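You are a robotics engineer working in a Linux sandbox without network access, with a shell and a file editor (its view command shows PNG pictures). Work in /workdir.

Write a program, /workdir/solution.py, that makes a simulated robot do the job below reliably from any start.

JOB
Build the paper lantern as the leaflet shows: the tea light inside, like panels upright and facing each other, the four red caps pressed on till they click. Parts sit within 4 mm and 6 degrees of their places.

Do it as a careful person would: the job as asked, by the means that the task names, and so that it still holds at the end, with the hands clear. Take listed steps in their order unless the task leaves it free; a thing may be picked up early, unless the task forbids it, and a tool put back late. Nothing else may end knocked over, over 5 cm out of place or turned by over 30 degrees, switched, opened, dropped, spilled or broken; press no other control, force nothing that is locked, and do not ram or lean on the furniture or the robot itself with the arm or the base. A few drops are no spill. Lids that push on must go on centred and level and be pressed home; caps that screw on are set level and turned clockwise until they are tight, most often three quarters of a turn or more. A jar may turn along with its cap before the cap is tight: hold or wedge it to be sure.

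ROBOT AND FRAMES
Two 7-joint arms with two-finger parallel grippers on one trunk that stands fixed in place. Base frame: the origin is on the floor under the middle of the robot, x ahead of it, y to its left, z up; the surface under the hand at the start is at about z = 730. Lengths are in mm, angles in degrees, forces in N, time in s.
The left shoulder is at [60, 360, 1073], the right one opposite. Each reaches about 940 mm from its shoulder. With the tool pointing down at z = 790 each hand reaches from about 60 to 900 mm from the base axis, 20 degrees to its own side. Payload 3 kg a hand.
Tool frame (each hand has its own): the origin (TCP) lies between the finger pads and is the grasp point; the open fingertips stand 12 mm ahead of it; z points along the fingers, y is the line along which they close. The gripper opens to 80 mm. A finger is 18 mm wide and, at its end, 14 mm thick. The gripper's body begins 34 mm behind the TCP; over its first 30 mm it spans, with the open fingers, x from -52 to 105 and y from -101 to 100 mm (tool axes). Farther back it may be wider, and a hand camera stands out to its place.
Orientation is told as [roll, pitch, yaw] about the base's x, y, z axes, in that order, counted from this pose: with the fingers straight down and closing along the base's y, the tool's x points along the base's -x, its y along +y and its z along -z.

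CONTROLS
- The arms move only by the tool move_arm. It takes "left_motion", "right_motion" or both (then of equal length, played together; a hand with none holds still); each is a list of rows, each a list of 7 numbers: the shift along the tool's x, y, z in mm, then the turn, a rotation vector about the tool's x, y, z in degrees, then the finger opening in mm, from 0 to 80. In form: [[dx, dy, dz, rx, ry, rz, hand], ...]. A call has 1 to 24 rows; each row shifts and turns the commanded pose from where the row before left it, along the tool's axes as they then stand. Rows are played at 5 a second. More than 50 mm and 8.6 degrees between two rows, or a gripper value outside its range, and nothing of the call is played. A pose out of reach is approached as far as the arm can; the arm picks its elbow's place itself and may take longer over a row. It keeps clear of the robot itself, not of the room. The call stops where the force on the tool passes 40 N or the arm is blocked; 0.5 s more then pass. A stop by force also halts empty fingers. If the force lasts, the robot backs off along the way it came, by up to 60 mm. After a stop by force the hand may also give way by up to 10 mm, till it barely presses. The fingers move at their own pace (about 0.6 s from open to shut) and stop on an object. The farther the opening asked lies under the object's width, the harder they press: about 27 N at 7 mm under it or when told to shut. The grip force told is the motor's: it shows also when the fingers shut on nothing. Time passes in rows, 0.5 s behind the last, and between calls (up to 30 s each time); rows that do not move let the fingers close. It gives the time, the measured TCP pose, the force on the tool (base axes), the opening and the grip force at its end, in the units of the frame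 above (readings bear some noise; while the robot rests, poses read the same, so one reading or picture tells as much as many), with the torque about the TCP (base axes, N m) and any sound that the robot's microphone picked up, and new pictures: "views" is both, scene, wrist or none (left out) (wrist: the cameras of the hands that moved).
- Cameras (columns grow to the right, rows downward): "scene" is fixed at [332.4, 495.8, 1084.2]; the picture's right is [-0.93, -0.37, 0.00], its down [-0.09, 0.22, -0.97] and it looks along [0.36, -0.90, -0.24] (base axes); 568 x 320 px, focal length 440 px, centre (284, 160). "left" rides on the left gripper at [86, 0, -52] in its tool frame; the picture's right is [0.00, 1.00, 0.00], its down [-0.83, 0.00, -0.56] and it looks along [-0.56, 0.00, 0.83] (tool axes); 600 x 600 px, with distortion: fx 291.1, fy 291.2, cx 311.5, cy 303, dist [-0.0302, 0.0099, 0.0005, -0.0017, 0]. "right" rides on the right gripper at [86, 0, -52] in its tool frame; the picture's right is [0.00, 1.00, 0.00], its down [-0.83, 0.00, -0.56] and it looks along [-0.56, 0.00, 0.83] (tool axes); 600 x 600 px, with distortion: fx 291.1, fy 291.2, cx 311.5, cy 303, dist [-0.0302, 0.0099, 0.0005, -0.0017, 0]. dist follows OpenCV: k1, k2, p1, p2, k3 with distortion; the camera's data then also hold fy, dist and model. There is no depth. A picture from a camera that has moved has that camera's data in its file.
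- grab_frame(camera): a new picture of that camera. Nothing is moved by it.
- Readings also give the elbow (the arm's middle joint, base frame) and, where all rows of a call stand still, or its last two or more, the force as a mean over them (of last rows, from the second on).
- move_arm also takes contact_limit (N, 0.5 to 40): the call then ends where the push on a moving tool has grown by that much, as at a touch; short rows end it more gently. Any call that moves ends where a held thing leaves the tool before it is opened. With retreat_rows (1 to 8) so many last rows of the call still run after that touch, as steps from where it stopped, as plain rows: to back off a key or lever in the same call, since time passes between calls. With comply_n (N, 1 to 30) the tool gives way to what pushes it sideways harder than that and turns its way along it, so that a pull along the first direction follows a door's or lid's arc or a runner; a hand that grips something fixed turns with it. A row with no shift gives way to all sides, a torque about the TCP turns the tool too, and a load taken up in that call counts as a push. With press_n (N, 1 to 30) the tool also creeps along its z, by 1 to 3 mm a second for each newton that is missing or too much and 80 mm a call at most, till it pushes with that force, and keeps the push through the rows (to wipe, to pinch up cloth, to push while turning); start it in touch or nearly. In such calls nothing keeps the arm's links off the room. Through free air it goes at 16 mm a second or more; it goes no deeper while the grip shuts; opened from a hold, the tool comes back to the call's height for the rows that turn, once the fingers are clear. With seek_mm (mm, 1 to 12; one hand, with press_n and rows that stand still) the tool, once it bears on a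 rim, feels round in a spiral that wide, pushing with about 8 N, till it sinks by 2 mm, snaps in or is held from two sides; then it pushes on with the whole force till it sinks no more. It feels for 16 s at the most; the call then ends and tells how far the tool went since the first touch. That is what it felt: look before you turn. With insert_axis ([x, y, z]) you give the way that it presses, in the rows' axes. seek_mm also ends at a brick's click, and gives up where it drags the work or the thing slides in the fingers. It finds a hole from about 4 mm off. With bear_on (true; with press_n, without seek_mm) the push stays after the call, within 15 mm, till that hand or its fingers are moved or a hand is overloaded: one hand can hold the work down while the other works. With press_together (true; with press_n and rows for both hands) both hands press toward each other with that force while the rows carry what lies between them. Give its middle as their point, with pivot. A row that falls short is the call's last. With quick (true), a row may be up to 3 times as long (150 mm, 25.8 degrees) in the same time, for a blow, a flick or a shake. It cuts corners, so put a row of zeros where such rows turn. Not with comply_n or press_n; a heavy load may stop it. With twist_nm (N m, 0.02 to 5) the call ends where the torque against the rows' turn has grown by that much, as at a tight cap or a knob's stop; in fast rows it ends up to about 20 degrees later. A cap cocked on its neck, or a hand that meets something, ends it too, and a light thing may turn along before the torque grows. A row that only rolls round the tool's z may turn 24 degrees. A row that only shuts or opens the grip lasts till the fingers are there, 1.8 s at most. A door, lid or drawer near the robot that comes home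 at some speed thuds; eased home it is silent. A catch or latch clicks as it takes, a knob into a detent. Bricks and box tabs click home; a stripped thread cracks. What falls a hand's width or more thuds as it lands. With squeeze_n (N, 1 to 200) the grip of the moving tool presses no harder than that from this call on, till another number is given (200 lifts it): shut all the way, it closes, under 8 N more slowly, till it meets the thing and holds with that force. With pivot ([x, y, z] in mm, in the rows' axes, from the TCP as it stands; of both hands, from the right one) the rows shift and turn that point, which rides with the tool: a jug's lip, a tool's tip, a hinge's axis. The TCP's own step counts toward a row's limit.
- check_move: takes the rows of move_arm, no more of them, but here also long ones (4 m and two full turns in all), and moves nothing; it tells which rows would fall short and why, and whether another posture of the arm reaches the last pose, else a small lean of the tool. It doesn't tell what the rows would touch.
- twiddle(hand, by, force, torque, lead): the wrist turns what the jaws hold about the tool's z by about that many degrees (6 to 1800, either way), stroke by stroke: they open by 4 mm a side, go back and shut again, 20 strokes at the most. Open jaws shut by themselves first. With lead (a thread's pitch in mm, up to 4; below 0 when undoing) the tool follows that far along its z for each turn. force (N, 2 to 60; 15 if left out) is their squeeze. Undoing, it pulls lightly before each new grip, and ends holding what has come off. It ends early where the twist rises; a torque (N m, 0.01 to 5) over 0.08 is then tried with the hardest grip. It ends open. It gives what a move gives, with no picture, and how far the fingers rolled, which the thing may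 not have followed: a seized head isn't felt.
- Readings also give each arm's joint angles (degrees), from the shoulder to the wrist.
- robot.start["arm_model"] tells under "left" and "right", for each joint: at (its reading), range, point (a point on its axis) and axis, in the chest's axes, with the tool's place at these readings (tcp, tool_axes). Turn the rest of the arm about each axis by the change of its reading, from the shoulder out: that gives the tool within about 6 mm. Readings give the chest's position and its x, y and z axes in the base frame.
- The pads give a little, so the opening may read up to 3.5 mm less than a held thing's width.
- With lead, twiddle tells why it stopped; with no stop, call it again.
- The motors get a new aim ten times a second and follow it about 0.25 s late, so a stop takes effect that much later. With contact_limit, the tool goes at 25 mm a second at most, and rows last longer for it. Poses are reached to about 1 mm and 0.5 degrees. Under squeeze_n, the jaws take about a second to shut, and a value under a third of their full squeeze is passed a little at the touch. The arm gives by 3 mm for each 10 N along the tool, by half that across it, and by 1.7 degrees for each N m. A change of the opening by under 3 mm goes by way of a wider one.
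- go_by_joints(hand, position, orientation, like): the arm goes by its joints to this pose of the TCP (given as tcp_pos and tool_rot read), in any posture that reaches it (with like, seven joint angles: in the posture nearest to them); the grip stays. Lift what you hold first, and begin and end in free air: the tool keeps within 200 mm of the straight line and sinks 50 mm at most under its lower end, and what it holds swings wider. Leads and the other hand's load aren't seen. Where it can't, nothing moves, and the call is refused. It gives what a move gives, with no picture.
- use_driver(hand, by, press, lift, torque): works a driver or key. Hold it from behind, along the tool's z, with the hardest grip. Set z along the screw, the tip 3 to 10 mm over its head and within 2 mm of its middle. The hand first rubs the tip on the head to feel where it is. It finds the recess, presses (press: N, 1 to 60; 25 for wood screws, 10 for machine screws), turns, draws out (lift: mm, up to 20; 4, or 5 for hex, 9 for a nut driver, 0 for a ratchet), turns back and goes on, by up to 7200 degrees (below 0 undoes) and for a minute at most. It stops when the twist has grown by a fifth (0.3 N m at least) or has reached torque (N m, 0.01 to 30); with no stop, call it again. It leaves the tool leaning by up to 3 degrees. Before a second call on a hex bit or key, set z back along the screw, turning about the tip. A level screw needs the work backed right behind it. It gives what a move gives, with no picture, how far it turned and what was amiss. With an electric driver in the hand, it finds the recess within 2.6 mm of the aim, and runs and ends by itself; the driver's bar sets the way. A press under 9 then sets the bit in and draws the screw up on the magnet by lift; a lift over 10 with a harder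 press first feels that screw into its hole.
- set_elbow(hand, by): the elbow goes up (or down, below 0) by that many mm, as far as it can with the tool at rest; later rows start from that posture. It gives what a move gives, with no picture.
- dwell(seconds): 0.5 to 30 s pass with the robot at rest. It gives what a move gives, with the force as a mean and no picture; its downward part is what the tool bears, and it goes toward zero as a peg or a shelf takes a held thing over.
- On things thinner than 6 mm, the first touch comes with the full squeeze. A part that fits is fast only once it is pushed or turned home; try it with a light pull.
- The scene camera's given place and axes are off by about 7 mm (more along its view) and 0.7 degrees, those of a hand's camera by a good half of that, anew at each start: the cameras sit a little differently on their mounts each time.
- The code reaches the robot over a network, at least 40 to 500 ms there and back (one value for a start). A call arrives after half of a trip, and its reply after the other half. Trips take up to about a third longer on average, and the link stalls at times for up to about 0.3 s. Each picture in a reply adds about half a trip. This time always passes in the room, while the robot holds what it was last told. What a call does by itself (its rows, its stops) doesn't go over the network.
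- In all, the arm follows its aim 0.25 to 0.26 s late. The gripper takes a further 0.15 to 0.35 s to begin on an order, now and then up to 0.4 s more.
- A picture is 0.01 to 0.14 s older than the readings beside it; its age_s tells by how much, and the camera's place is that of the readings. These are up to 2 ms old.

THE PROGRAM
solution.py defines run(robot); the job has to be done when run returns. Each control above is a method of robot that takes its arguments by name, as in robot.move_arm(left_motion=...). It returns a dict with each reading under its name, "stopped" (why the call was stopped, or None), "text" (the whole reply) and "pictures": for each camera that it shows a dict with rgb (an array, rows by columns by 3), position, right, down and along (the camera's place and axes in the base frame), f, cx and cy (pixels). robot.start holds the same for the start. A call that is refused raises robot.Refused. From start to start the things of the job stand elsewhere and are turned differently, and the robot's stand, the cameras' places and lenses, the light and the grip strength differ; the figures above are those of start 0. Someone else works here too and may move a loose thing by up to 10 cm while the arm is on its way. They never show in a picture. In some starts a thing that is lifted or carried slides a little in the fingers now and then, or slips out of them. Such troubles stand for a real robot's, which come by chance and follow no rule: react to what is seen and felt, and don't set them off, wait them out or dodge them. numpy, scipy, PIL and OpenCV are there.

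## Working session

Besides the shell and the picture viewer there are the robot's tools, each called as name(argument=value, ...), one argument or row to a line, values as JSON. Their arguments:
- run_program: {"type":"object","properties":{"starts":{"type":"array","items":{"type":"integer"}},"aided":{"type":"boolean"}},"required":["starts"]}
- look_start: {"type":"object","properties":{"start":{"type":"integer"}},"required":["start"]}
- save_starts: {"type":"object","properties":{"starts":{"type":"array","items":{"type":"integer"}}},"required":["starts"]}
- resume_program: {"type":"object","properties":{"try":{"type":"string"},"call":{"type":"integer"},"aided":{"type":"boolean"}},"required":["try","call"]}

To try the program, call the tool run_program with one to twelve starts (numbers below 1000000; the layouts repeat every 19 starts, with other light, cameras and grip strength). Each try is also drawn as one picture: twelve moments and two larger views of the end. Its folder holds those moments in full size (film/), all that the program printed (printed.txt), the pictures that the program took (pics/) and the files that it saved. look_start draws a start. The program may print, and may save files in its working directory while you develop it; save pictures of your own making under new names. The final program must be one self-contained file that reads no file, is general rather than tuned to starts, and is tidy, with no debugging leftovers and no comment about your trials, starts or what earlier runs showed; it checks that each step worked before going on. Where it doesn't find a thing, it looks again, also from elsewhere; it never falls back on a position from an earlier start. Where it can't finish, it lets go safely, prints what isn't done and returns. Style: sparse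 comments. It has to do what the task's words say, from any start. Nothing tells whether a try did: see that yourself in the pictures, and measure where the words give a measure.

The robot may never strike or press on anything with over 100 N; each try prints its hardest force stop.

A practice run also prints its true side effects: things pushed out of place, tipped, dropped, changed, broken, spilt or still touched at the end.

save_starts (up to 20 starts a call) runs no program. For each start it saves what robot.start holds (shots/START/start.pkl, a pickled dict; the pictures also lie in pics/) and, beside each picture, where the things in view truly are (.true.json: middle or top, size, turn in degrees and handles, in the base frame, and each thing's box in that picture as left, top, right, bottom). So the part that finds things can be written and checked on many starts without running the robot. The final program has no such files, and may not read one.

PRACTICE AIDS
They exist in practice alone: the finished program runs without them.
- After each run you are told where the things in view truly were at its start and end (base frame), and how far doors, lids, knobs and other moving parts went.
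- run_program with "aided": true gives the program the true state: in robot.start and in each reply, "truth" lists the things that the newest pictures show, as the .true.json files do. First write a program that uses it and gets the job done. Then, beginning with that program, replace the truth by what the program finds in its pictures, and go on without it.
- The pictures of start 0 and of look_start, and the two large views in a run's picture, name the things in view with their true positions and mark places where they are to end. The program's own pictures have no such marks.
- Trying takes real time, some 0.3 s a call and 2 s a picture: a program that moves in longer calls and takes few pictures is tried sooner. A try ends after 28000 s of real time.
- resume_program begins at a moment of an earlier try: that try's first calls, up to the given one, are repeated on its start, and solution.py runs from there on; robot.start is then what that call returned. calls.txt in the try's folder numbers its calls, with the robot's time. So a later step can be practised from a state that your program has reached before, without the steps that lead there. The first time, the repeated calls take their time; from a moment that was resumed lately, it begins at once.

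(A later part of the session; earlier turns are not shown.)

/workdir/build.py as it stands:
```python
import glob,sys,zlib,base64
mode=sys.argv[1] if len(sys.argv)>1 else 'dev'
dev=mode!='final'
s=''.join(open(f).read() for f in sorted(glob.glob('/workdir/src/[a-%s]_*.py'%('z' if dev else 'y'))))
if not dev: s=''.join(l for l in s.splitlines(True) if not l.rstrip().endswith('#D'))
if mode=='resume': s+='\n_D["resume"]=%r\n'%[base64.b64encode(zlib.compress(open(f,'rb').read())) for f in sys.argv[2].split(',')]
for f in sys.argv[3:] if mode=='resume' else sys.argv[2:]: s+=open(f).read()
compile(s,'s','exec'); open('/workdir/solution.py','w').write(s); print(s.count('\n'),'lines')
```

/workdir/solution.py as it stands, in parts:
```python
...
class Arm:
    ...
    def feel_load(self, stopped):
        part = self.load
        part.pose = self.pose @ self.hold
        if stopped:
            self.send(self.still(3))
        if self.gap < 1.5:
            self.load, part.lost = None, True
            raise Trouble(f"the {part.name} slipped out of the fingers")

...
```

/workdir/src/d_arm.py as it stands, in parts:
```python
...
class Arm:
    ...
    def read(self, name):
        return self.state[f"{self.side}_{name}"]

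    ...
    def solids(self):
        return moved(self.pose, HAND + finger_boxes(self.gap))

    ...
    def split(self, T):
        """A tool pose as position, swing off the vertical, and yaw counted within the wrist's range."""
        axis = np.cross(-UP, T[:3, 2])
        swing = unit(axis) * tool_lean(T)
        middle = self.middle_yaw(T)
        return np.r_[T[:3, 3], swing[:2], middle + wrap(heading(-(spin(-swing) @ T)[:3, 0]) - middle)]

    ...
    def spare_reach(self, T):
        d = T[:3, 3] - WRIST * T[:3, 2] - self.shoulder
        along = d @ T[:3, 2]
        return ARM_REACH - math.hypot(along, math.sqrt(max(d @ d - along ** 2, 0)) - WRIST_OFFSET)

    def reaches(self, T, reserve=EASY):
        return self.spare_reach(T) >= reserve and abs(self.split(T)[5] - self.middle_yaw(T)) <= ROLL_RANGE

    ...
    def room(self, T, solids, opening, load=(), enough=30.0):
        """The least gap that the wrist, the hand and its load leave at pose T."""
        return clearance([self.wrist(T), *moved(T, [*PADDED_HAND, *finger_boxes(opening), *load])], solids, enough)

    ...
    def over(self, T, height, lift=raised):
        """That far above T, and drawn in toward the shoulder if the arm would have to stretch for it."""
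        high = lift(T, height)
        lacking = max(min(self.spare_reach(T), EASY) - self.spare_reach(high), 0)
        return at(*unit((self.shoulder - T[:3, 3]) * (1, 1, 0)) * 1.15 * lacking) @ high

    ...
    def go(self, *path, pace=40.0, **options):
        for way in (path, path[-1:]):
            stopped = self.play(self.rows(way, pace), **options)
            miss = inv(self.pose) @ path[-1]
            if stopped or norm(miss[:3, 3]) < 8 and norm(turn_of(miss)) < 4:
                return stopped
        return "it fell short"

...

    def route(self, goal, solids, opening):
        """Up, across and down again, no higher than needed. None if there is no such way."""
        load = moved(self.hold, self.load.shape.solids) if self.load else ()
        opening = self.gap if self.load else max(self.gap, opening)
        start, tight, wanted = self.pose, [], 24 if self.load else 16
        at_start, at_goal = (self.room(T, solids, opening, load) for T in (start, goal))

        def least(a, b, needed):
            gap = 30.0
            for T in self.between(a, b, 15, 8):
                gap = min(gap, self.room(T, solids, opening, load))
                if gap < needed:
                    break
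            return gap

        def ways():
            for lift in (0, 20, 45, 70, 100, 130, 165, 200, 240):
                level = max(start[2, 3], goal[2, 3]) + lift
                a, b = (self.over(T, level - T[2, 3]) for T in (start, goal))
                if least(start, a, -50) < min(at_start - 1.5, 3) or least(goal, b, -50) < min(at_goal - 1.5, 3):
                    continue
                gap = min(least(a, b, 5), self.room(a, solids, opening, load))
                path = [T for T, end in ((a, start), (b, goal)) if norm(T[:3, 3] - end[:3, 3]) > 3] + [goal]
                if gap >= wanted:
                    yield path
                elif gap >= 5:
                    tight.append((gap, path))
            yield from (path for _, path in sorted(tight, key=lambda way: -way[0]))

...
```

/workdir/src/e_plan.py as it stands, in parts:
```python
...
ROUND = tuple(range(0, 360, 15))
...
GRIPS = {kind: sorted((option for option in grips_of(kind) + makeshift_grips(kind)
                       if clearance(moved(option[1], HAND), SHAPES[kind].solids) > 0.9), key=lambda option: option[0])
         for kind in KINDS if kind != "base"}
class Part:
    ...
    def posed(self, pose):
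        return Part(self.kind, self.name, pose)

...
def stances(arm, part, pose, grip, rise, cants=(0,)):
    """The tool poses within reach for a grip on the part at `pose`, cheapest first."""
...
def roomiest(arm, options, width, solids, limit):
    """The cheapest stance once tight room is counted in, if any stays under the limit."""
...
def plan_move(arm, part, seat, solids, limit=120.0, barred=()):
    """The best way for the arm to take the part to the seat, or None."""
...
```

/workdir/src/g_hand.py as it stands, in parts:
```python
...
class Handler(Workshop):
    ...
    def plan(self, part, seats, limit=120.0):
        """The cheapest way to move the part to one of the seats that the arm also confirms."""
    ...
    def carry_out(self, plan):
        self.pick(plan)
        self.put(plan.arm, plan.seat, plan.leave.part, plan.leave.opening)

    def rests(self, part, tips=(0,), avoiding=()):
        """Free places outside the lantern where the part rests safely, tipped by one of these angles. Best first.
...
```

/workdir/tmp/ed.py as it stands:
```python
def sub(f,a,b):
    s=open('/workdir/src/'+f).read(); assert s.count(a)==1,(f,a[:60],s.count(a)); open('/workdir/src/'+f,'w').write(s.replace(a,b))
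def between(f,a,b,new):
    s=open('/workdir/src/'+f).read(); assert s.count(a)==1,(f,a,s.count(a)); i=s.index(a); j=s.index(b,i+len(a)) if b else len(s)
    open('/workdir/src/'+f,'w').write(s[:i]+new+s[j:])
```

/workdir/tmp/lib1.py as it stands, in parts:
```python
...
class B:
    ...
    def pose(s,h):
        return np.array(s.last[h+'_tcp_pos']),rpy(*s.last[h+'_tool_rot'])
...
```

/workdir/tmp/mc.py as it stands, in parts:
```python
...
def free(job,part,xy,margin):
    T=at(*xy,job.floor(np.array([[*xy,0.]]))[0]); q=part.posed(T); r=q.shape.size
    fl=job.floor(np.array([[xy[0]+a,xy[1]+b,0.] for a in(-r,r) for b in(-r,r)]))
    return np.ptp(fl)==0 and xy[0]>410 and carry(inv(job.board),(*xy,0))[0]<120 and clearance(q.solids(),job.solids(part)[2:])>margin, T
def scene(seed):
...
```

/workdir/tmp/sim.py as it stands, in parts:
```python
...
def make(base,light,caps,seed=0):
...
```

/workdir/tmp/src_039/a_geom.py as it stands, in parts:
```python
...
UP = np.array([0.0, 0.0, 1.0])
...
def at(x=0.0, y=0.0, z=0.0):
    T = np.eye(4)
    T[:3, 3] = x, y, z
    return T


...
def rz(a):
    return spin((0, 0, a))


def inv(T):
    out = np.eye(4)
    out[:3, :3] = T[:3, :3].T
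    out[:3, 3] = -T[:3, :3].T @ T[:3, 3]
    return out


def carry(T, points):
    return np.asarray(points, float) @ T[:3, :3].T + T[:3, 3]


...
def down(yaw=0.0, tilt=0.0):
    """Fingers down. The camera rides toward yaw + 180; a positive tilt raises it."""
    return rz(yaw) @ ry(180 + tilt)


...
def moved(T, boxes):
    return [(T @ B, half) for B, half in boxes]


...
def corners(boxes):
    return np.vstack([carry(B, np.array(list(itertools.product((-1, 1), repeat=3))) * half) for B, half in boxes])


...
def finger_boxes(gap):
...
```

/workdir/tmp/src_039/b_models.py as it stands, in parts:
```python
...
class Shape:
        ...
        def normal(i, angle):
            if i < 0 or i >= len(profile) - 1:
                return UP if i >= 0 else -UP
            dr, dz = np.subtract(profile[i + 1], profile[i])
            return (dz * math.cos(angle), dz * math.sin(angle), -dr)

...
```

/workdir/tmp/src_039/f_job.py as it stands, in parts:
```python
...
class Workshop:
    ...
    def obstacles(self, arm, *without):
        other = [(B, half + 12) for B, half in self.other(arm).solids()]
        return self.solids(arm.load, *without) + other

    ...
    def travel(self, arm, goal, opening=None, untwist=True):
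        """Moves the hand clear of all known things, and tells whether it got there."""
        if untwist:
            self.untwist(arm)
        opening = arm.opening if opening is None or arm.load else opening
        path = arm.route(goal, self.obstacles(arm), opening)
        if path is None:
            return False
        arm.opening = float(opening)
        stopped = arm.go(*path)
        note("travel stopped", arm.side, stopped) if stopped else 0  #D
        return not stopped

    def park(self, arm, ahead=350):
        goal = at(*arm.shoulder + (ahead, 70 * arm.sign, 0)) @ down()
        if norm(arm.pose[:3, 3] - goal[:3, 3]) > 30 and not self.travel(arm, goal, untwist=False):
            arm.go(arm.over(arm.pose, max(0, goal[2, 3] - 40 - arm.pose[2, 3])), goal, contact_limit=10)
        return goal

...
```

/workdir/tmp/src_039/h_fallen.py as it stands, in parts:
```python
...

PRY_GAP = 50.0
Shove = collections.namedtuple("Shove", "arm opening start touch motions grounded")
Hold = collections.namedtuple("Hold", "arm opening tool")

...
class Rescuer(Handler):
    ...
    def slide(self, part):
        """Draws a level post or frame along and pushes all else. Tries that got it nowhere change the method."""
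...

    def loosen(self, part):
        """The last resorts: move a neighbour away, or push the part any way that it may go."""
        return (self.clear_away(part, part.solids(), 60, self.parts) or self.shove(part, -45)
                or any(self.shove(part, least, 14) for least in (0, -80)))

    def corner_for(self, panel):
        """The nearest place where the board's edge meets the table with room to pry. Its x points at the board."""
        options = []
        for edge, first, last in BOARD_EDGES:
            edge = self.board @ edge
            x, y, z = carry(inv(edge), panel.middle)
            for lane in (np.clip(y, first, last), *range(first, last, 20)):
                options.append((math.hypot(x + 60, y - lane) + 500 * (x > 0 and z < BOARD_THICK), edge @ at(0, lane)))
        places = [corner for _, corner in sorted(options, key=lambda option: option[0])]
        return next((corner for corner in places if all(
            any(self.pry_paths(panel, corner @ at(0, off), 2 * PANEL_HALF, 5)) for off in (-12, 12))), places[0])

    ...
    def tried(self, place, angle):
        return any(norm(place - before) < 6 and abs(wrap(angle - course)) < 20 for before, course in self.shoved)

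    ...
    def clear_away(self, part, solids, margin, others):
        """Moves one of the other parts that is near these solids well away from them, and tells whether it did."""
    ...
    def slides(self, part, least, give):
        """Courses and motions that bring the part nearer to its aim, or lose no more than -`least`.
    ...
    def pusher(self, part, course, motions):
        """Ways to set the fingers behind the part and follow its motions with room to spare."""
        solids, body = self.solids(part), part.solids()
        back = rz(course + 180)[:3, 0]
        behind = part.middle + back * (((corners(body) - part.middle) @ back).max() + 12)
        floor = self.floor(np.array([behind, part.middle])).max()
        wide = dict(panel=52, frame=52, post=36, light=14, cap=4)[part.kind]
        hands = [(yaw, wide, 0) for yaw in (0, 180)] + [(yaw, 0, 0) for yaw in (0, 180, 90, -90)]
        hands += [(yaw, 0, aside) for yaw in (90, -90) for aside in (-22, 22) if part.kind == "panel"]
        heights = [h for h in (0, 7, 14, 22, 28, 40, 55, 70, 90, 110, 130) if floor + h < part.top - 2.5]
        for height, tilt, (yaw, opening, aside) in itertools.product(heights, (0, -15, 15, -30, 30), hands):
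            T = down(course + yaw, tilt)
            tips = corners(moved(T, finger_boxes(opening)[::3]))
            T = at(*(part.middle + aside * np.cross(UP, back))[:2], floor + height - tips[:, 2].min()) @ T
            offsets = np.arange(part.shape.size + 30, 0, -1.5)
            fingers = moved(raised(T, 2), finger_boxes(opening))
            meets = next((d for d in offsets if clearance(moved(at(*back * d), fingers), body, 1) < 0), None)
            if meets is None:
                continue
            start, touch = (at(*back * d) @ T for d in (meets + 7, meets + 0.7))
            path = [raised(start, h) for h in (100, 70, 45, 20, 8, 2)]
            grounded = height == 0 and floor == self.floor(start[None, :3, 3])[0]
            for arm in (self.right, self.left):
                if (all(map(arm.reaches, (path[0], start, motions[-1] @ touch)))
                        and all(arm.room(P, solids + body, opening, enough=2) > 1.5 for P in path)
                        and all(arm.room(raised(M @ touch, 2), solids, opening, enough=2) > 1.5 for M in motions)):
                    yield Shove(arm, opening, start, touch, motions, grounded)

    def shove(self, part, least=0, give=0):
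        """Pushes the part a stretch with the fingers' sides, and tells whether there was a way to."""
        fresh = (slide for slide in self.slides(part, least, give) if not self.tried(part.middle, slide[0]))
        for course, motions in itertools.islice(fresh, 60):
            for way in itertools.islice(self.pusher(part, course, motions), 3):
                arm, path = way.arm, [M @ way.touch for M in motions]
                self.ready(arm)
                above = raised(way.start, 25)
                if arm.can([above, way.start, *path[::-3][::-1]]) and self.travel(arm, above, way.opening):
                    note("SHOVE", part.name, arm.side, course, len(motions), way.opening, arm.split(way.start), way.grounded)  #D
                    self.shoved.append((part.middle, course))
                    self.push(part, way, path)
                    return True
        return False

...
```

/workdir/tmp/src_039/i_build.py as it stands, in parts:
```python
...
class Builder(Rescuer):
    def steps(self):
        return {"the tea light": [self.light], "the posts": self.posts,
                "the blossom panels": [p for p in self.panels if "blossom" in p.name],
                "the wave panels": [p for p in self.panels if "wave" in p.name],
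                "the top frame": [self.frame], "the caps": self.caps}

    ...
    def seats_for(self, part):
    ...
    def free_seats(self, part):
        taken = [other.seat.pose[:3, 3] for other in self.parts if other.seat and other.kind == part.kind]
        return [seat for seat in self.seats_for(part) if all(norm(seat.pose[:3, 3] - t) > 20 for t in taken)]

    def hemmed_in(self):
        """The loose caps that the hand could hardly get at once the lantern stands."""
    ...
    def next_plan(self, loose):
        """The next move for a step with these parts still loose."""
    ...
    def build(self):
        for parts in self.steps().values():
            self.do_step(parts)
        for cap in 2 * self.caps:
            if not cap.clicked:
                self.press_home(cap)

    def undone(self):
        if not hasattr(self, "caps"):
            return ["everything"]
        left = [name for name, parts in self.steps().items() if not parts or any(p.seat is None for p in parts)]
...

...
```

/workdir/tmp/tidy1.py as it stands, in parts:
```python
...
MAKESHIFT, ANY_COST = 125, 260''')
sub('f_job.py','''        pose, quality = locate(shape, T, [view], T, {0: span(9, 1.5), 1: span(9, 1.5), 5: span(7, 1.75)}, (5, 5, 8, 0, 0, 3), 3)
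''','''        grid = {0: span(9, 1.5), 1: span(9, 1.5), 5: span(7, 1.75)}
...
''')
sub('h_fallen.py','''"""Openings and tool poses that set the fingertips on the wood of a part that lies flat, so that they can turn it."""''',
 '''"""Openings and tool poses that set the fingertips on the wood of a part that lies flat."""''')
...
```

```bash
cd /workdir && cat runs/*/printed.txt | grep -o "the [a-z ]* \(is not where it was$\|has shifted\)" | sort | uniq -c; cat > tmp/t33.py <<'EOF'
__name__='x'
exec(open('/workdir/tmp/mc.py').read())
job=scene(69); cap=job.caps[0]
def probe():
    S=job.solids(cap)
    print('   ',[ (a.side,(lambda p:p and (round(p.cost),a.split(p.take.tool).round()))(plan_move(a,cap,job.rests(cap)[0],S,260))) for a in (job.right,job.left)])
probe()
for parts in ([job.light],job.posts,job.posts,job.posts,job.posts):
    loose=[p for p in parts if p.seat is None]; plan=job.next_plan(loose); print(plan.part.name,carry(inv(job.board),plan.part.middle).round(),carry(inv(job.board),plan.seat.pose[:3,3]).round()); job.carry_out(plan); probe()
EOF
python3 tmp/t33.py
```

```text
     13 the base is not where it was
      2 the blossom panel has shifted
      9 the blossom panel is not where it was
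      4 the cap is not where it was
      1 the post is not where it was
     24 the tea light is not where it was
      1 the wave panel has shifted
      7 the wave panel is not where it was
    [('right', None), ('left', None)]
tea light [-287.  124.  -25.] [0. 0. 0.]
    [('right', None), ('left', None)]
post [ 48. 145.  49.] [-52. -52.   0.]
    [('right', None), ('left', None)]
post [ -4. 144.  49.] [ 52. -52.   0.]
    [('right', None), ('left', None)]
post [-55. 145.  49.] [-52.  52.   0.]
    [('right', None), ('left', None)]
post [-109.  145.   49.] [52. 52.  0.]
    [('right', None), ('left', None)]
```

```bash
cd /workdir && grep -l "the cap is not where it was$" runs/*/printed.txt; grep -l "the base is not where it was$" runs/*/printed.txt; grep -l "panel is not where it was$\|post is not where it was$\|has shifted" runs/*/printed.txt; for f in $(grep -l "the cap is not where it was$" runs/*/printed.txt); do d=$(dirname $f); echo == $d; grep -B3 -A14 "TROUBLE the cap is not where it was$" $d/log.txt | grep "PICK\|search\|TROUBLE\|refit" | cut -c1-150 | head -8; done;  cat tmp/mc_a.txt tmp/mc_b.txt | wc -l; grep -h "{\|BAD\|CRASH" tmp/mc_a.txt tmp/mc_b.txt
```

```text
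runs/007_start3/printed.txt
runs/028_start37/printed.txt
runs/028_start41/printed.txt
runs/036_start46/printed.txt
runs/009_start21/printed.txt
runs/029_start36/printed.txt
runs/036_start43/printed.txt
runs/036_start50/printed.txt
runs/036_start54/printed.txt
runs/007_start0/printed.txt
runs/007_start1/printed.txt
runs/009_start19/printed.txt
runs/009_start23/printed.txt
runs/036_start48/printed.txt
== runs/007_start3
116 234s PICK cap right 40.32 (826.3 -81.9 757.3 3.7 -11.4 105.0) 23.40 (608.8 -140.4 757.1 0.0 -0.0 14.9)
119 245s refit cap (2.6 5.8 0.0 0.0 0.0 0.0) 0.22
119 245s TROUBLE the cap is not where it was
122 250s refit cap (-1.8 -0.5 -0.0 0.0 0.0 -0.0) 0.13
125 255s search cap (847.8 -35.6 738.6 0.0 0.0 0.0) (848.9 -34.4 740.5 -0.3 -0.7 -0.3) 0.91
126 255s PICK post right 1.07 (750.2 -35.2 856.9 -0.1 -0.0 -0.1) 33 (805.7 -232.7 862.6 -0.0 -0.0 -0.1)
129 268s refit post (-0.7 -0.4 -0.1 -0.0 0.1 -0.7) 0.82
131 270s refit post (0.0 0.1 -0.1 -0.0 0.2 0.7) 0.80
== runs/028_start37
644 1018s PICK cap right 0.42 (586.0 -308.5 754.4 -0.3 -0.7 8.1) 30.40 (807.8 -231.0 898.2 0.0 -0.0 15.0)
647 1022s refit cap (11.5 8.1 -0.0 0.0 -0.0 -0.0) 0.16
647 1022s TROUBLE the cap is not where it was
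656 1034s search cap (581.3 -311.6 752.4) (0.1 0.0 1.0) 0.12 [[0.12 7] [0.10 173]]
669 1054s search cap (601.7 -379.4 748.5) (-0.0 0.0 1.0) 0.92 [[0.92 179] [0.92 3]]
678 1068s search cap (601.5 -379.1 748.3) (-0.0 -0.0 1.0) 0.88 [[0.88 1] [0.78 179]]
679 1068s PICK cap right 0.40 (601.4 -379.1 754.3 0.4 -0.7 -1.1) 30.40 (807.8 -231.0 898.2 0.0 -0.0 15.0)
682 1073s refit cap (-0.0 0.0 0.0 0.0 0.0 0.0) 0.91
== runs/028_start41
46 69s PICK cap right 10.40 (855.2 -293.4 753.9 1.2 -10.2 9.7) 30.40 (608.8 -300.0 753.5 0.0 -10.0 0.1)
49 88s refit cap (11.5 -5.0 -0.0 0.0 0.0 0.0) 0.19
49 88s TROUBLE the cap is not where it was
59 104s search cap (859.2 -291.4 750.2) (0.1 0.0 1.0) 0.14 [[0.15 174] [0.14 5]]
72 125s search cap (790.6 -320.2 748.0) (-0.1 0.0 1.0) 0.91 [[0.91 173] [0.91 6]]
72 125s search cap (790.7 -320.2 747.9) (-0.1 0.0 1.0) 0.91 [[0.91 174] [0.91 173] [0.91 6] [0.91 6] [0.67 39]]
81 141s search cap (791.0 -320.6 747.8) (0.0 -0.0 1.0) 0.90 [[0.90 1] [0.85 178]]
82 141s PICK tea light right 23.30 (591.5 -39.6 761.2 -1.9 -21.4 -4.6) 51 (753.5 -179.7 785.5 0.0 -20.0 0.1)
== runs/036_start46
69 110s PICK cap right 15.15 (867.1 -287.1 753.9 -0.8 -14.7 -1.2) 30.40 (609.4 -369.0 753.4 0.0 -15.0 0.0)
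72 114s refit cap (-6.3 -9.2 -0.0 -0.0 0.0 0.0) 0.39
72 114s TROUBLE the cap is not where it was
82 129s search cap (862.8 -283.9 750.6) (0.0 -0.0 1.0) 0.11 [[0.11 2] [0.09 176]]
97 151s search cap (856.7 -368.6 747.6) (-0.1 0.0 1.0) 0.93 [[0.93 4] [0.91 177] [0.72 127] [0.72 48]]
97 151s search cap (856.7 -368.6 747.5) (-0.1 0.0 1.0) 0.92 [[0.92 177] [0.92 4] [0.92 3] [0.91 179] [0.74 29]]
106 170s search cap (857.4 -368.3 748.0) (-0.0 -0.0 1.0) 0.81 [[0.81 1] [0.79 178] [0.68 20] [0.63 155] [0.58 82]]
107 170s PICK tea light right 0.48 (746.0 -370.3 760.7 1.0 0.8 0.5) 51 (754.4 -229.0 785.4 0.0 -0.0 15.0)
205
57 ok 16 ('cap', 65) 44 {'no way leads to the place for the cap': 1}
61 BAD 0  200 {'the tea light cannot be gripped where it is': 6, 'GAVE UP the tea light cannot be gripped where it is': 1}
69 BAD 14 ('wave panel', 49) 172 {'the cap cannot be gripped where it is': 6, 'GAVE UP the cap cannot be gripped where it is': 1}
183 BAD 0  164 {'the tea light cannot be gripped where it is': 6, 'GAVE UP the tea light cannot be gripped where it is': 1}
```

```bash
cd /workdir && cat > tmp/t34.py <<'EOF'
__name__='x'
exec(open('/workdir/tmp/mc.py').read())
def take_cost(job,cap):
    S=job.solids(cap); best=260; who=' '
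    for arm in (job.right,job.left):
        for cost,grip in GRIPS['cap']:
            if cost>=min(best,120): break
            t=roomiest(arm,stances(arm,cap,cap.pose,grip,25,(0,-5,5,-10,10)),cap.width,S,best-cost)
            if t: best,who=cost+t.cost,arm.side[0]
    return '  --' if best==260 else f'{best:3.0f}{who}'
base=tuple(map(int,sys.argv[1:3])) if len(sys.argv)>2 else (755,-230)
job=make(base,(500,-400),[(500,-300),(500,-200),(500,-100),(500,0)]); cap=job.caps[0]
def row(stage):
    print(stage)
    for x in (115,100,85):
        out=[]
        for y in (-60,0,60,100,125,150,175,200):
            cap.pose=job.board@at(x,y,-26); out.append(take_cost(job,cap))
        print(x,*out,flush=True)
def seat(parts):
    for p in parts: p.seat=job.free_seats(p)[0]; p.pose=p.seat.pose
S=job.steps(); row('start'); seat(job.posts+[job.light]); row('posts'); seat(job.panels); row('panels'); seat([job.frame]); row('frame')
EOF
OMP_NUM_THREADS=1 timeout 560 python3 tmp/t34.py
```

```text
start
115  11r  18r  87r   --   --   --   --   --
100   8r  10r  39r   --   --   --   --   --
85  21r  24r   --   --   --   --   --   --
posts
115   --   --   --   --   --   --   --   --
100   --   --   --   --   --   --   --   --
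85   --   --   --   --   --   --   --   --
panels
115   --   --   --   --   --   --   --  96r
100   --   --   --   --   -- 114r  41r  38r
85   --   --   --   --   --   --  37r  31r
frame
115   --   --   --   --   --   --   -- 110r
100   --   --   --   --   -- 114r  60r  41r
85   --   --   --   --   --   --  43r  31r
```

```bash
cd /workdir && for f in $(grep -l "slipped" runs/*/printed.txt); do d=$(dirname $f); if ! grep -q "forced\|DROP\|def _drop\|resume\"\]=" $d/solution.py; then echo "$d: $(grep slipped $f | sed 's/ slipped out of the fingers//' | tr '\n' ',') $(tail -1 $f)"; fi; done; cat exp/drops.py | head -40; cat tmp/mc_a.txt tmp/mc_b.txt | wc -l; grep -h "{\|BAD\|CRASH" tmp/mc_a.txt tmp/mc_b.txt
```

```text
runs/006_start1: the tea light,the tea light,the tea light,the tea light,the tea light, Not finished: the tea light could not be moved
runs/007_start1: the wave panel, Not finished: the wave panel was not found
runs/009_start19: the wave panel, Not done: the wave panels, the top frame, the caps
runs/009_start23: the blossom panel, Not done: the blossom panels, the wave panels, the top frame, the caps
runs/009_start26: the post, Not done: the posts, the blossom panels, the wave panels, the top frame, the caps

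_put, _travel, _rows = Handler.put, Workshop.travel, Arm.rows
_D.update(drop=None, dropped=[], rng=None)
def put(self, arm, seat, pose, opening):
    part = arm.load
    if _D["rng"] is None:
        _D["rng"] = np.random.default_rng(int(abs(self.board[:3, 3]).sum() * 1000))
        kinds = dict(light=[self.light], post=self.posts, panel=self.panels, frame=[self.frame], cap=self.caps)
        chosen = _D["rng"].choice(list(kinds), 2, False, [0.08, 0.35, 0.42, 0.1, 0.05])
        _D["victims"] = [kinds[k][_D["rng"].integers(len(kinds[k]))] for k in chosen]
    if part in _D["victims"] and seat.final:
        _D["victims"].remove(part); _D["drop"] = 0.3 + 0.65 * _D["rng"].random()
    return _put(self, arm, seat, pose, opening)
_play = Arm.play
def play(self, rows, **options):
    if self.load and _D["drop"] is not None:
        k = max(1, int(_D["drop"] * len(rows))); _D["drop"] = None
        _play(self, rows[:k - 1]) if k > 1 else 0
        note("DROP", self.load.name, k, len(rows)); print("DROP", self.load.name, k, len(rows))
        wide = self.load.width + 8.0
        rows = [[0.0] * 6 + [wide]] * 2 + [r[:6] + [wide] for r in rows[k - 1:k + 1]] + rows[k + 1:] + self.still(4)
        rows = rows[:4] + self.still(4) + rows[4:]
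    return _play(self, rows, **options)
Handler.put, Arm.play = put, play
211
57 ok 16 ('cap', 65) 44 {'no way leads to the place for the cap': 1}
61 BAD 0  200 {'the tea light cannot be gripped where it is': 6, 'GAVE UP the tea light cannot be gripped where it is': 1}
69 BAD 14 ('wave panel', 49) 172 {'the cap cannot be gripped where it is': 6, 'GAVE UP the cap cannot be gripped where it is': 1}
183 BAD 0  164 {'the tea light cannot be gripped where it is': 6, 'GAVE UP the tea light cannot be gripped where it is': 1}
217 BAD 14 ('wave panel', 55) 181 {'the cap cannot be gripped where it is': 6, 'GAVE UP the cap cannot be gripped where it is': 1}
```

```bash
cd /workdir && for f in $(grep -l "slipped" runs/*/printed.txt); do d=$(dirname $f); if ! grep -q '^_D\["resume"\]=' $d/solution.py; then echo "$(basename $d): $(grep 'slipped\|DROP' $f | sed 's/ slipped out of the fingers//; s/DROP.*/*/; s/^the //' | tr '\n' ',') $(tail -1 $f | cut -c1-30)"; fi; done | grep -v "^006\|^029\|^036"; cat > tmp/t32.py <<'EOF'
__name__='x'
exec(open('/workdir/tmp/mc.py').read())
for s in map(int,sys.argv[1:]):
    job=scene(s); print(s,job.base.pose[:2,3],[(p.kind,carry(inv(job.board),p.middle)[:2].round().tolist()) for p in [job.light,*job.caps]])
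EOF
python3 tmp/t32.py 183 217
```

```text
007_start1: wave panel, Not finished: the wave panel w
009_start19: wave panel, Not done: the wave panels, the
009_start23: blossom panel, Not done: the blossom panels, 
009_start26: post, Not done: the posts, the bloss
028_start27: *,wave panel,*,cap, The lantern is built.
028_start29: *,*,wave panel, Not done: the wave panels, the
028_start31: *,tea light, Not done: the tea light, the p
028_start32: *,top frame,*,cap, The lantern is built.
028_start36: *,tea light,*,post, Not done: the posts, the bloss
028_start37: *,tea light,*,post, The lantern is built.
028_start41: *,tea light,*,cap, The lantern is built.
039_start62: post, The lantern is built.
183 [ 755. -230.] [('light', [105.0, 167.0]), ('cap', [-147.0, 45.0]), ('cap', [70.0, -247.0]), ('cap', [-130.0, -209.0]), ('cap', [-213.0, 15.0])]
217 [ 755. -230.] [('light', [112.0, -246.0]), ('cap', [96.0, 143.0]), ('cap', [-282.0, 276.0]), ('cap', [-280.0, -198.0]), ('cap', [-268.0, 87.0])]
```

```bash
cd /workdir && pkill -f tmp/mc.py; cat > tmp/fix2.py <<'EOF'
import sys; sys.path.insert(0,'/workdir/tmp')
from ed import *
between('h_fallen.py','    def loosen(self, part):','    def corner_for','''    def loosen(self, part):
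        """The last resorts: move a neighbour away, or push the part into the open, or any way that it may go."""
        return (self.clear_away(part, part.solids(), 60, self.parts) or self.free_up(part) or self.shove(part, -45)
                or any(self.shove(part, least, 14) for least in (0, -80)))

    def free_up(self, part):
        """Pushes a standing round part to where it can be gripped, and tells whether there was a way to."""
        solids, rest = self.solids(part), self.rests(part)[:1]

        def grippable(M):
            return any(plan_move(arm, part.posed(M @ part.pose), *rest, solids, 70) for arm in (self.right, self.left))

        return part.turns == ROUND and not part.fallen and self.shove(part, -200, useful=grippable)

''')
sub('h_fallen.py','''        hands += [(yaw, 0, aside) for yaw in (90, -90) for aside in (-22, 22) if part.kind == "panel"]
''','''        hands += [(yaw, 0, aside) for yaw in (90, -90) for aside in (-22, 22) if part.kind == "panel"]
        hands += [(yaw, RAKE_GAP, 0) for yaw in (90, -90) if part.turns == ROUND]
''')
sub('h_fallen.py','''            offsets = np.arange(part.shape.size + 30, 0, -1.5)
''','''            offsets = np.arange(0, -50, -1.5) if opening == RAKE_GAP else np.arange(part.shape.size + 30, 0, -1.5)
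''')
sub('h_fallen.py','PRY_GAP = 50.0\n','PRY_GAP = 50.0\nRAKE_GAP = 80.0  # a round part can also be drawn along with the inside of one open finger\n')
between('h_fallen.py','    def shove(self, part, least=0, give=0):','                arm, path = way.arm','''    def shove(self, part, least=0, give=0, useful=lambda motion: True):
        """Pushes the part a stretch with the fingers' sides, and tells whether there was a way to."""
        fresh = (slide for slide in self.slides(part, least, give) if not self.tried(part.middle, slide[0]))
        for course, motions in itertools.islice(fresh, 60):
            for way in itertools.islice(self.pusher(part, course, motions), 3):
                if not useful(motions[-1]):
                    break
''')
EOF
python3 tmp/fix2.py; cat >> tmp/sim.py <<'EOF'
def _touch(self,goal): self.go(goal); return 0.
Arm.touch_down=_touch
EOF
cat > tmp/t35.py <<'EOF'
__name__='x'
exec(open('/workdir/tmp/mc.py').read())
base=tuple(map(int,sys.argv[2:4])) if len(sys.argv)>3 else (755,-230)
def note(*a):
    if a[0]=='SHOVE': print('   ',*a)
def seat(job,parts):
    for p in parts: p.seat=job.free_seats(p)[0]; p.pose=p.seat.pose
for x,y in ((100,149),(100,125),(100,100),(115,125),(85,110),(115,175)):
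    job=make(base,(500,-400),[(500,-300),(500,-200),(500,-100),(500,0)]); cap=job.caps[0]
    cap.pose=job.board@at(x,y,-26)
    if sys.argv[1]=='end': seat(job,job.posts+[job.light]+job.panels+[job.frame])
    if sys.argv[1]=='one': seat(job,[job.light]); p=job.posts[3]; p.seat=job.seats_for(p)[2]; p.pose=p.seat.pose
    t=time.time(); r=job.free_up(cap); print(x,y,r,carry(inv(job.board),cap.middle).round(),round(time.time()-t),flush=True)
EOF
export OMP_NUM_THREADS=1; (timeout 280 python3 tmp/t35.py end > tmp/o1.txt; timeout 280 python3 tmp/t35.py one > tmp/o3.txt) & timeout 560 python3 tmp/t35.py start > tmp/o2.txt; wait; tail -n 20 tmp/o1.txt tmp/o2.txt tmp/o3.txt
```

```text
==> tmp/o1.txt <==
100 149 False [100. 149. -17.] 7
100 125 False [100. 125. -17.] 8
100 100 False [100. 100. -17.] 8
115 125 False [115. 125. -17.] 7
85 110 False [ 85. 110. -17.] 7
115 175 False [115. 175. -17.] 7

==> tmp/o2.txt <==
100 149 False [100. 149. -17.] 7
100 125 False [100. 125. -17.] 8
100 100 False [100. 100. -17.] 8
115 125 False [115. 125. -17.] 7
85 110 False [ 85. 110. -17.] 8
115 175 False [115. 175. -17.] 7

==> tmp/o3.txt <==
100 149 False [100. 149. -17.] 8
100 125 False [100. 125. -17.] 8
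100 100 False [100. 100. -17.] 9
115 125 False [115. 125. -17.] 7
    SHOVE cap right 105.0 2 0 [ 847.44 -147.75  766.92    3.88  -14.49   15.  ] False
85 110 True [ 80. 129. -17.] 5
115 175 False [115. 175. -17.] 8
```

```bash
cd /workdir && cat > tmp/t36.py <<'EOF'
__name__='x'
exec(open('/workdir/tmp/mc.py').read())
def seat(job,parts):
    for p in parts: p.seat=job.free_seats(p)[0]; p.pose=p.seat.pose
for stage in ('end','start'):
  for x,y in ((100,149),(100,125),(100,100),(115,175)):
    job=make((755,-230),(500,-400),[(500,-300),(500,-200),(500,-100),(500,0)]); cap=job.caps[0]
    cap.pose=job.board@at(x,y,-26)
    if stage=='end': seat(job,job.posts+[job.light]+job.panels+[job.frame])
    S=job.solids(cap); sl=list(job.slides(cap,-200,0))
    print(stage,x,y,len(sl),sorted({int(c) for c,m in sl}))
    for arm in (job.right,job.left):
        best=[]
        for course in range(0,360,15):
          for yaw in (90,-90):
            for tilt in range(-45,46,5):
                T=down(course+yaw,tilt); tips=corners(moved(T,finger_boxes(80)[::3]))
                T=at(*(cap.middle+rz(course)[:3,0]*24)[:2],739+8-tips[:,2].min())@T
                if arm.reaches(T,0): best.append((round(arm.room(T,S,80),1),course,yaw,tilt,round(arm.spare_reach(T))))
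        print('    ',arm.side,sorted(best)[::-1][:4])
EOF
python3 tmp/t36.py
```

```text
end 100 149 57 [0, 15, 30, 45, 60, 75, 90, 105, 120, 135, 150, 165, 180, 195, 210, 225, 240, 255, 270, 285, 300, 315, 330, 345]
     right [(4.9, 225, -90, 40, 8), (4.9, 225, -90, 35, 6), (2.4, 225, -90, 30, 4), (1.3, 225, -90, 45, 9)]
     left []
end 100 125 64 [0, 15, 30, 45, 60, 75, 90, 105, 120, 135, 150, 165, 180, 195, 210, 225, 240, 255, 270, 285, 300, 315, 330, 345]
     right [(-4.1, 60, 90, 45, 3), (-4.5, 60, 90, 40, 0), (-7.4, 60, -90, -40, 0), (-9.3, 75, 90, 30, 9)]
     left []
end 100 100 61 [0, 15, 30, 45, 60, 75, 90, 105, 120, 135, 150, 165, 180, 195, 210, 225, 240, 255, 270, 285, 300, 315, 330, 345]
     right [(-11.0, 120, 90, 10, 1), (-12.2, 120, -90, -10, 1), (-14.6, 105, 90, 15, 9), (-14.6, 105, -90, -15, 9)]
     left []
end 115 175 64 [60, 75, 90, 105, 120, 135, 150, 165, 180, 195, 210, 225, 240, 255, 270, 285, 300]
     right [(5.2, 105, 90, 35, 7), (4.4, 105, 90, 30, 1), (3.8, 90, 90, 40, 2), (3.7, 240, -90, 45, 8)]
     left []
start 100 149 57 [0, 15, 30, 45, 60, 75, 90, 105, 120, 135, 150, 165, 180, 195, 210, 225, 240, 255, 270, 285, 300, 315, 330, 345]
     right [(-17.4, 270, 90, -15, 1), (-17.4, 270, -90, 15, 1), (-24.6, 255, -90, 15, 1), (-25.5, 255, 90, -15, 1)]
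     left []
start 100 125 64 [0, 15, 30, 45, 60, 75, 90, 105, 120, 135, 150, 165, 180, 195, 210, 225, 240, 255, 270, 285, 300, 315, 330, 345]
     right [(-16.3, 255, 90, -15, 9), (-16.3, 255, -90, 15, 9), (-17.4, 270, 90, -15, 8), (-17.4, 270, -90, 15, 8)]
     left []
start 100 100 61 [0, 15, 30, 45, 60, 75, 90, 105, 120, 135, 150, 165, 180, 195, 210, 225, 240, 255, 270, 285, 300, 315, 330, 345]
     right [(-1.6, 255, 90, -10, 4), (-3.0, 255, -90, 10, 4), (-7.0, 165, -90, -25, 20), (-7.5, 270, 90, -10, 1)]
     left []
start 115 175 64 [60, 75, 90, 105, 120, 135, 150, 165, 180, 195, 210, 225, 240, 255, 270, 285, 300]
     right [(-35.0, 135, -90, -30, 8), (-38.8, 165, -90, -45, 3), (-41.3, 120, 90, 30, 7), (-41.3, 120, -90, -30, 7)]
     left []
```

```bash
cd /workdir && cp tmp/src_039/h_fallen.py src/h_fallen.py && diff -r tmp/src_039 src; cat > tmp/t37.py <<'EOF'
__name__='x'
exec(open('/workdir/tmp/mc.py').read())
def built(job):
    for name,parts in list(job.steps().items())[:-1]:
        for p in parts:
            p.seat=job.free_seats(p)[0]; p.pose=p.seat.pose
# the caps alone, crowded round the finished lantern
for seed in range(*map(int,sys.argv[1:4])):
    rng=np.random.default_rng(seed); base=[(755,-180),(755,-230),(755,-280),(705,-180),(705,-280)][seed%5]
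    job=make(base,(515,-187),[(455,-289),(459,-159),(485,-309),(468,-80)]); built(job)
    for c in job.caps:
        for _ in range(999):
            ok,T=free(job,c,np.add(base,(rng.uniform(-150,60),rng.uniform(-150,150))),10)
            if ok: c.pose=T@at(*rng.normal(size=3)*.5)@rz(rng.uniform(0,90))
            if ok and c not in job.hemmed_in(): break
    arm=job.right; arm.pose=at(base[0],base[1]-53,923)@down(0); job.state['right_finger_gap']=39; arm.opening=39.
    out=io.StringIO()
    with contextlib.redirect_stdout(out):
        try: job.build()
        except Trouble as e: print('GAVE UP',e)
    print(seed,'BAD' if job.undone() else 'ok',dict(collections.Counter(out.getvalue().splitlines())) or '',flush=True)
EOF
export OMP_NUM_THREADS=1; timeout 540 python3 tmp/t37.py 0 400 2 > tmp/o1.txt & timeout 540 python3 tmp/t37.py 1 400 2 > tmp/o2.txt; wait; cat tmp/o1.txt tmp/o2.txt | wc -l; grep -h "BAD\|{" tmp/o1.txt tmp/o2.txt
```

```text
diff -r tmp/src_039/d_arm.py src/d_arm.py
34a35
>         self.setbacks = []  # tool poses that it failed to get to
diff -r tmp/src_039/e_plan.py src/e_plan.py
103c103,104
<             cost = 0.25 * tool_lean(T) + 0.03 * roll + stretch + 1.5 * abs(cant)
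---
>             failures = sum(norm(T[:3, 3] - S[:3, 3]) < 6 and norm(turn_of(inv(S) @ T)) < 13 for S in arm.setbacks)
>             cost = 0.25 * tool_lean(T) + 0.03 * roll + stretch + 1.5 * abs(cant) + 30 * failures
diff -r tmp/src_039/g_hand.py src/g_hand.py
51,52c51,57
<         if not self.travel(arm, arm.over(part.pose @ grip, clear + 35, backed), max(take.opening, 44)):
<             raise Trouble(f"no way leads to the {part.name}")
---
>         above = arm.over(part.pose @ grip, clear + 35, backed)
>         if not self.travel(arm, above, max(take.opening, 44)):
>             self.park(arm)
>             arm.set_fingers(take.opening)
>             if not self.travel(arm, above):
>                 arm.setbacks.append(take.tool)
>                 raise Trouble(f"no way leads to the {part.name}")
64a70
>             arm.setbacks.append(take.tool)
144a151
>             arm.setbacks.append(pose @ inv(arm.hold))
diff -r tmp/src_039/z_dev.py src/z_dev.py
85a86
>         vars(arm).setdefault("setbacks", [])
96
84 ok {'no way leads to the cap': 1, 'no way leads to the place for the cap': 3}
41 BAD {'no way leads to the cap': 3, 'no way leads to the place for the cap': 18, 'GAVE UP no way leads to the place for the cap': 1}
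63 ok {'no way leads to the cap': 1}
```

```bash
cd /workdir && cat > tmp/t38.py <<'EOF'
s=open('/workdir/tmp/t37.py').read().replace("    out=io.StringIO()\n","""    out=io.StringIO()
    _route=Arm.route; n=[0]
    def route(self,goal,solids,opening):
        r=_route(self,goal,solids,opening)
        if r is None and n[0]<5:
            n[0]+=1
            load=moved(self.hold,self.load.shape.solids) if self.load else (); o=self.gap if self.load else max(self.gap,opening)
            print('NO ROUTE',self.side,bool(load),o,'from',self.split(self.pose),'to',self.split(goal),file=sys.stderr)
            for T in (self.pose,goal): print('     ',np.array([self.room(self.over(T,h),solids,o,load) for h in range(0,200,15)]).round(1),round(self.spare_reach(T)),file=sys.stderr)
        return r
    Arm.route=route
""")
exec(s)
EOF
OMP_NUM_THREADS=1 python3 tmp/t38.py 41 42 1 2>&1 | cut -c1-220; OMP_NUM_THREADS=1 python3 tmp/t38.py 84 85 1 2>&1 | cut -c1-220
```

```text
NO ROUTE right False 44 from [ 703. -178.  941.    0.   -0.   15.] to [ 759.27 -121.95  809.73  -19.5    -4.43  -77.19]
      [28. 30. 30. 30. 30. 30. 30. 30. 30. 30. 30. 30. 30. 30.] 127
      [ 4.7  2.7 14.8 14.8 23.1 21.8 21.8 29.3 30.  30.  30.  30.  30.  30. ] 47
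NO ROUTE right False 30.4 from [ 410.  -430.1 1073.1   -0.    -0.     0. ] to [ 759.27 -121.95  809.73  -19.5    -4.43  -77.19]
      [30. 30. 30. 30. 30. 30. 30. 30. 30. 30. 30. 30. 30. 30.] 373
      [ 4.7  2.7 14.8 14.8 23.1 23.3 23.3 30.  30.  30.  30.  30.  30.  30. ] 47
NO ROUTE right False 44 from [ 807. -178.  941.    0.   -0.   15.] to [ 759.27 -121.95  809.73  -19.5    -4.43  -77.19]
      [28. 30. 30. 30. 30. 30. 30. 30. 30. 30. 30. 30. 30. 30.] 27
      [ 4.7  2.7 14.8 14.8 23.1 21.8 21.8 29.3 30.  30.  30.  30.  30.  30. ] 47
NO ROUTE right False 30.4 from [ 410.  -430.1 1073.1    0.    -0.     0. ] to [ 759.27 -121.95  809.73  -19.5    -4.43  -77.19]
      [30. 30. 30. 30. 30. 30. 30. 30. 30. 30. 30. 30. 30. 30.] 373
      [ 4.7  2.7 14.8 14.8 23.1 23.3 23.3 30.  30.  30.  30.  30.  30.  30. ] 47
NO ROUTE right False 44 from [ 410.  -430.1 1073.1    0.    -0.     0. ] to [ 759.27 -121.95  809.73  -19.5    -4.43  -77.19]
      [30. 30. 30. 30. 30. 30. 30. 30. 30. 30. 30. 30. 30. 30.] 373
      [ 4.7  2.7 14.8 14.8 23.1 21.8 21.8 29.3 30.  30.  30.  30.  30.  30. ] 47
41 BAD {'no way leads to the cap': 3, 'no way leads to the place for the cap': 18, 'GAVE UP no way leads to the place for the cap': 1}
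NO ROUTE right False 44 from [ 705. -333.  923.    0.   -0.   -0.] to [ 681.25 -173.72  809.55  -19.94   -1.49  -85.74]
      [28. 30. 30. 30. 30. 30. 30. 30. 30. 30. 30. 30. 30. 30.] 152
      [ 5.   2.9 13.9 24.9 28.2 25.1 25.1 30.  30.  30.  30.  30.  30.  30. ] 129
NO ROUTE right False 30.4 from [ 410.  -430.1 1073.1    0.    -0.     0. ] to [ 681.25 -173.72  809.55  -19.94   -1.49  -85.74]
      [30. 30. 30. 30. 30. 30. 30. 30. 30. 30. 30. 30. 30. 30.] 373
      [ 5.   2.9 13.9 24.9 28.7 25.6 25.6 30.  30.  30.  30.  30.  30.  30. ] 129
NO ROUTE left True 17.4 from [ 681.25 -173.72  780.05  -19.94   -1.49  -85.74] to [ 560.   -220.    769.5   -14.14  -14.14  -45.  ]
      [ 6.9  6.9  4.8  2.9 11.1 15.9 28.7 26.1 26.1 30.  30.  30.  30.  30. ] 17
      [14. 29. 30. 30. 30. 30. 30. 30. 30. 30. 30. 30. 30. 30.] 84
NO ROUTE left True 17.4 from [ 681.25 -173.72  780.05  -19.94   -1.49  -85.74] to [ 560.   -240.    769.5   -14.14  -14.14  -45.  ]
      [ 6.9  6.9  4.8  2.9 11.1 15.9 28.7 26.1 26.1 30.  30.  30.  30.  30. ] 17
      [14.  29.  30.  29.1 27.8 26.8 26.8 30.  30.  30.  30.  30.  30.  30. ] 69
NO ROUTE left True 17.4 from [ 681.25 -173.72  780.05  -19.94   -1.49  -85.74] to [ 560.   -220.    769.5   -17.32  -10.    -60.  ]
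      [ 6.9  6.9  4.8  2.9 11.1 15.9 28.7 26.1 26.1 30.  30.  30.  30.  30. ] 17
      [14.  29.  28.1 26.  24.8 23.6 23.6 30.  30.  30.  30.  30.  30.  30. ] 83
84 ok {'no way leads to the cap': 1, 'no way leads to the place for the cap': 3}
```

```bash
cd /workdir && cat > tmp/fix3.py <<'EOF'
import sys; sys.path.insert(0,'/workdir/tmp')
from ed import *
sub('d_arm.py','''    def route(self, goal, solids, opening):
        """Up, across and down again, no higher than needed. None if there is no such way."""
''','''    def route(self, goal, solids, opening, margin):
        """Up, across and down again, no higher than needed, with that margin on the way up and down. Or None."""
''')
sub('d_arm.py','''        at_start, at_goal = (self.room(T, solids, opening, load) for T in (start, goal))
''','''        going_up, going_down = (min(self.room(T, solids, opening, load) - 1.5, margin) for T in (start, goal))
''')
sub('d_arm.py','''                if least(start, a, -50) < min(at_start - 1.5, 3) or least(goal, b, -50) < min(at_goal - 1.5, 3):
''','''                if least(start, a, going_up) < going_up or least(goal, b, going_down) < going_down:
''')
between('f_job.py','        path = arm.route(goal, self.obstacles(arm), opening)','    def park(','''        for margin, care in ((3, {}), (0, dict(pace=10.0, contact_limit=8))):
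            path = arm.route(goal, self.obstacles(arm), opening, margin)
            if path:
                arm.opening = float(opening)
                note("cramped route", arm.side) if care else 0  #D
                return not arm.go(*path, **care)
        return False

''')
EOF
python3 tmp/fix3.py; export OMP_NUM_THREADS=1; for s in 41 63 84; do python3 tmp/t37.py $s $((s+1)) 1; done; timeout 480 python3 tmp/t37.py 100 600 2 > tmp/o1.txt & timeout 480 python3 tmp/t37.py 101 600 2 > tmp/o2.txt; wait; cat tmp/o1.txt tmp/o2.txt | wc -l; grep -h "BAD\|{" tmp/o1.txt tmp/o2.txt
```

```text
41 ok 
63 ok 
84 ok 
96
```

```bash
cd /workdir && sed 's/_D\["rng"\].choice(list(kinds), 2, False, \[0.08, 0.35, 0.42, 0.1, 0.05\])/_D["rng"].choice(list(kinds), 1, False, [0.04, 0.38, 0.42, 0.06, 0.1])/; s/0.3 + 0.65 \* /0.1 + 0.88 * /' exp/drops.py > exp/drop1.py && diff exp/drops.py exp/drop1.py; python3 build.py dev exp/drop1.py
```

```text
9c9
<         chosen = _D["rng"].choice(list(kinds), 2, False, [0.08, 0.35, 0.42, 0.1, 0.05])
---
>         chosen = _D["rng"].choice(list(kinds), 1, False, [0.04, 0.38, 0.42, 0.06, 0.1])
12c12
<         _D["victims"].remove(part); _D["drop"] = 0.3 + 0.65 * _D["rng"].random()
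---
>         _D["victims"].remove(part); _D["drop"] = 0.1 + 0.88 * _D["rng"].random()
2365 lines
```

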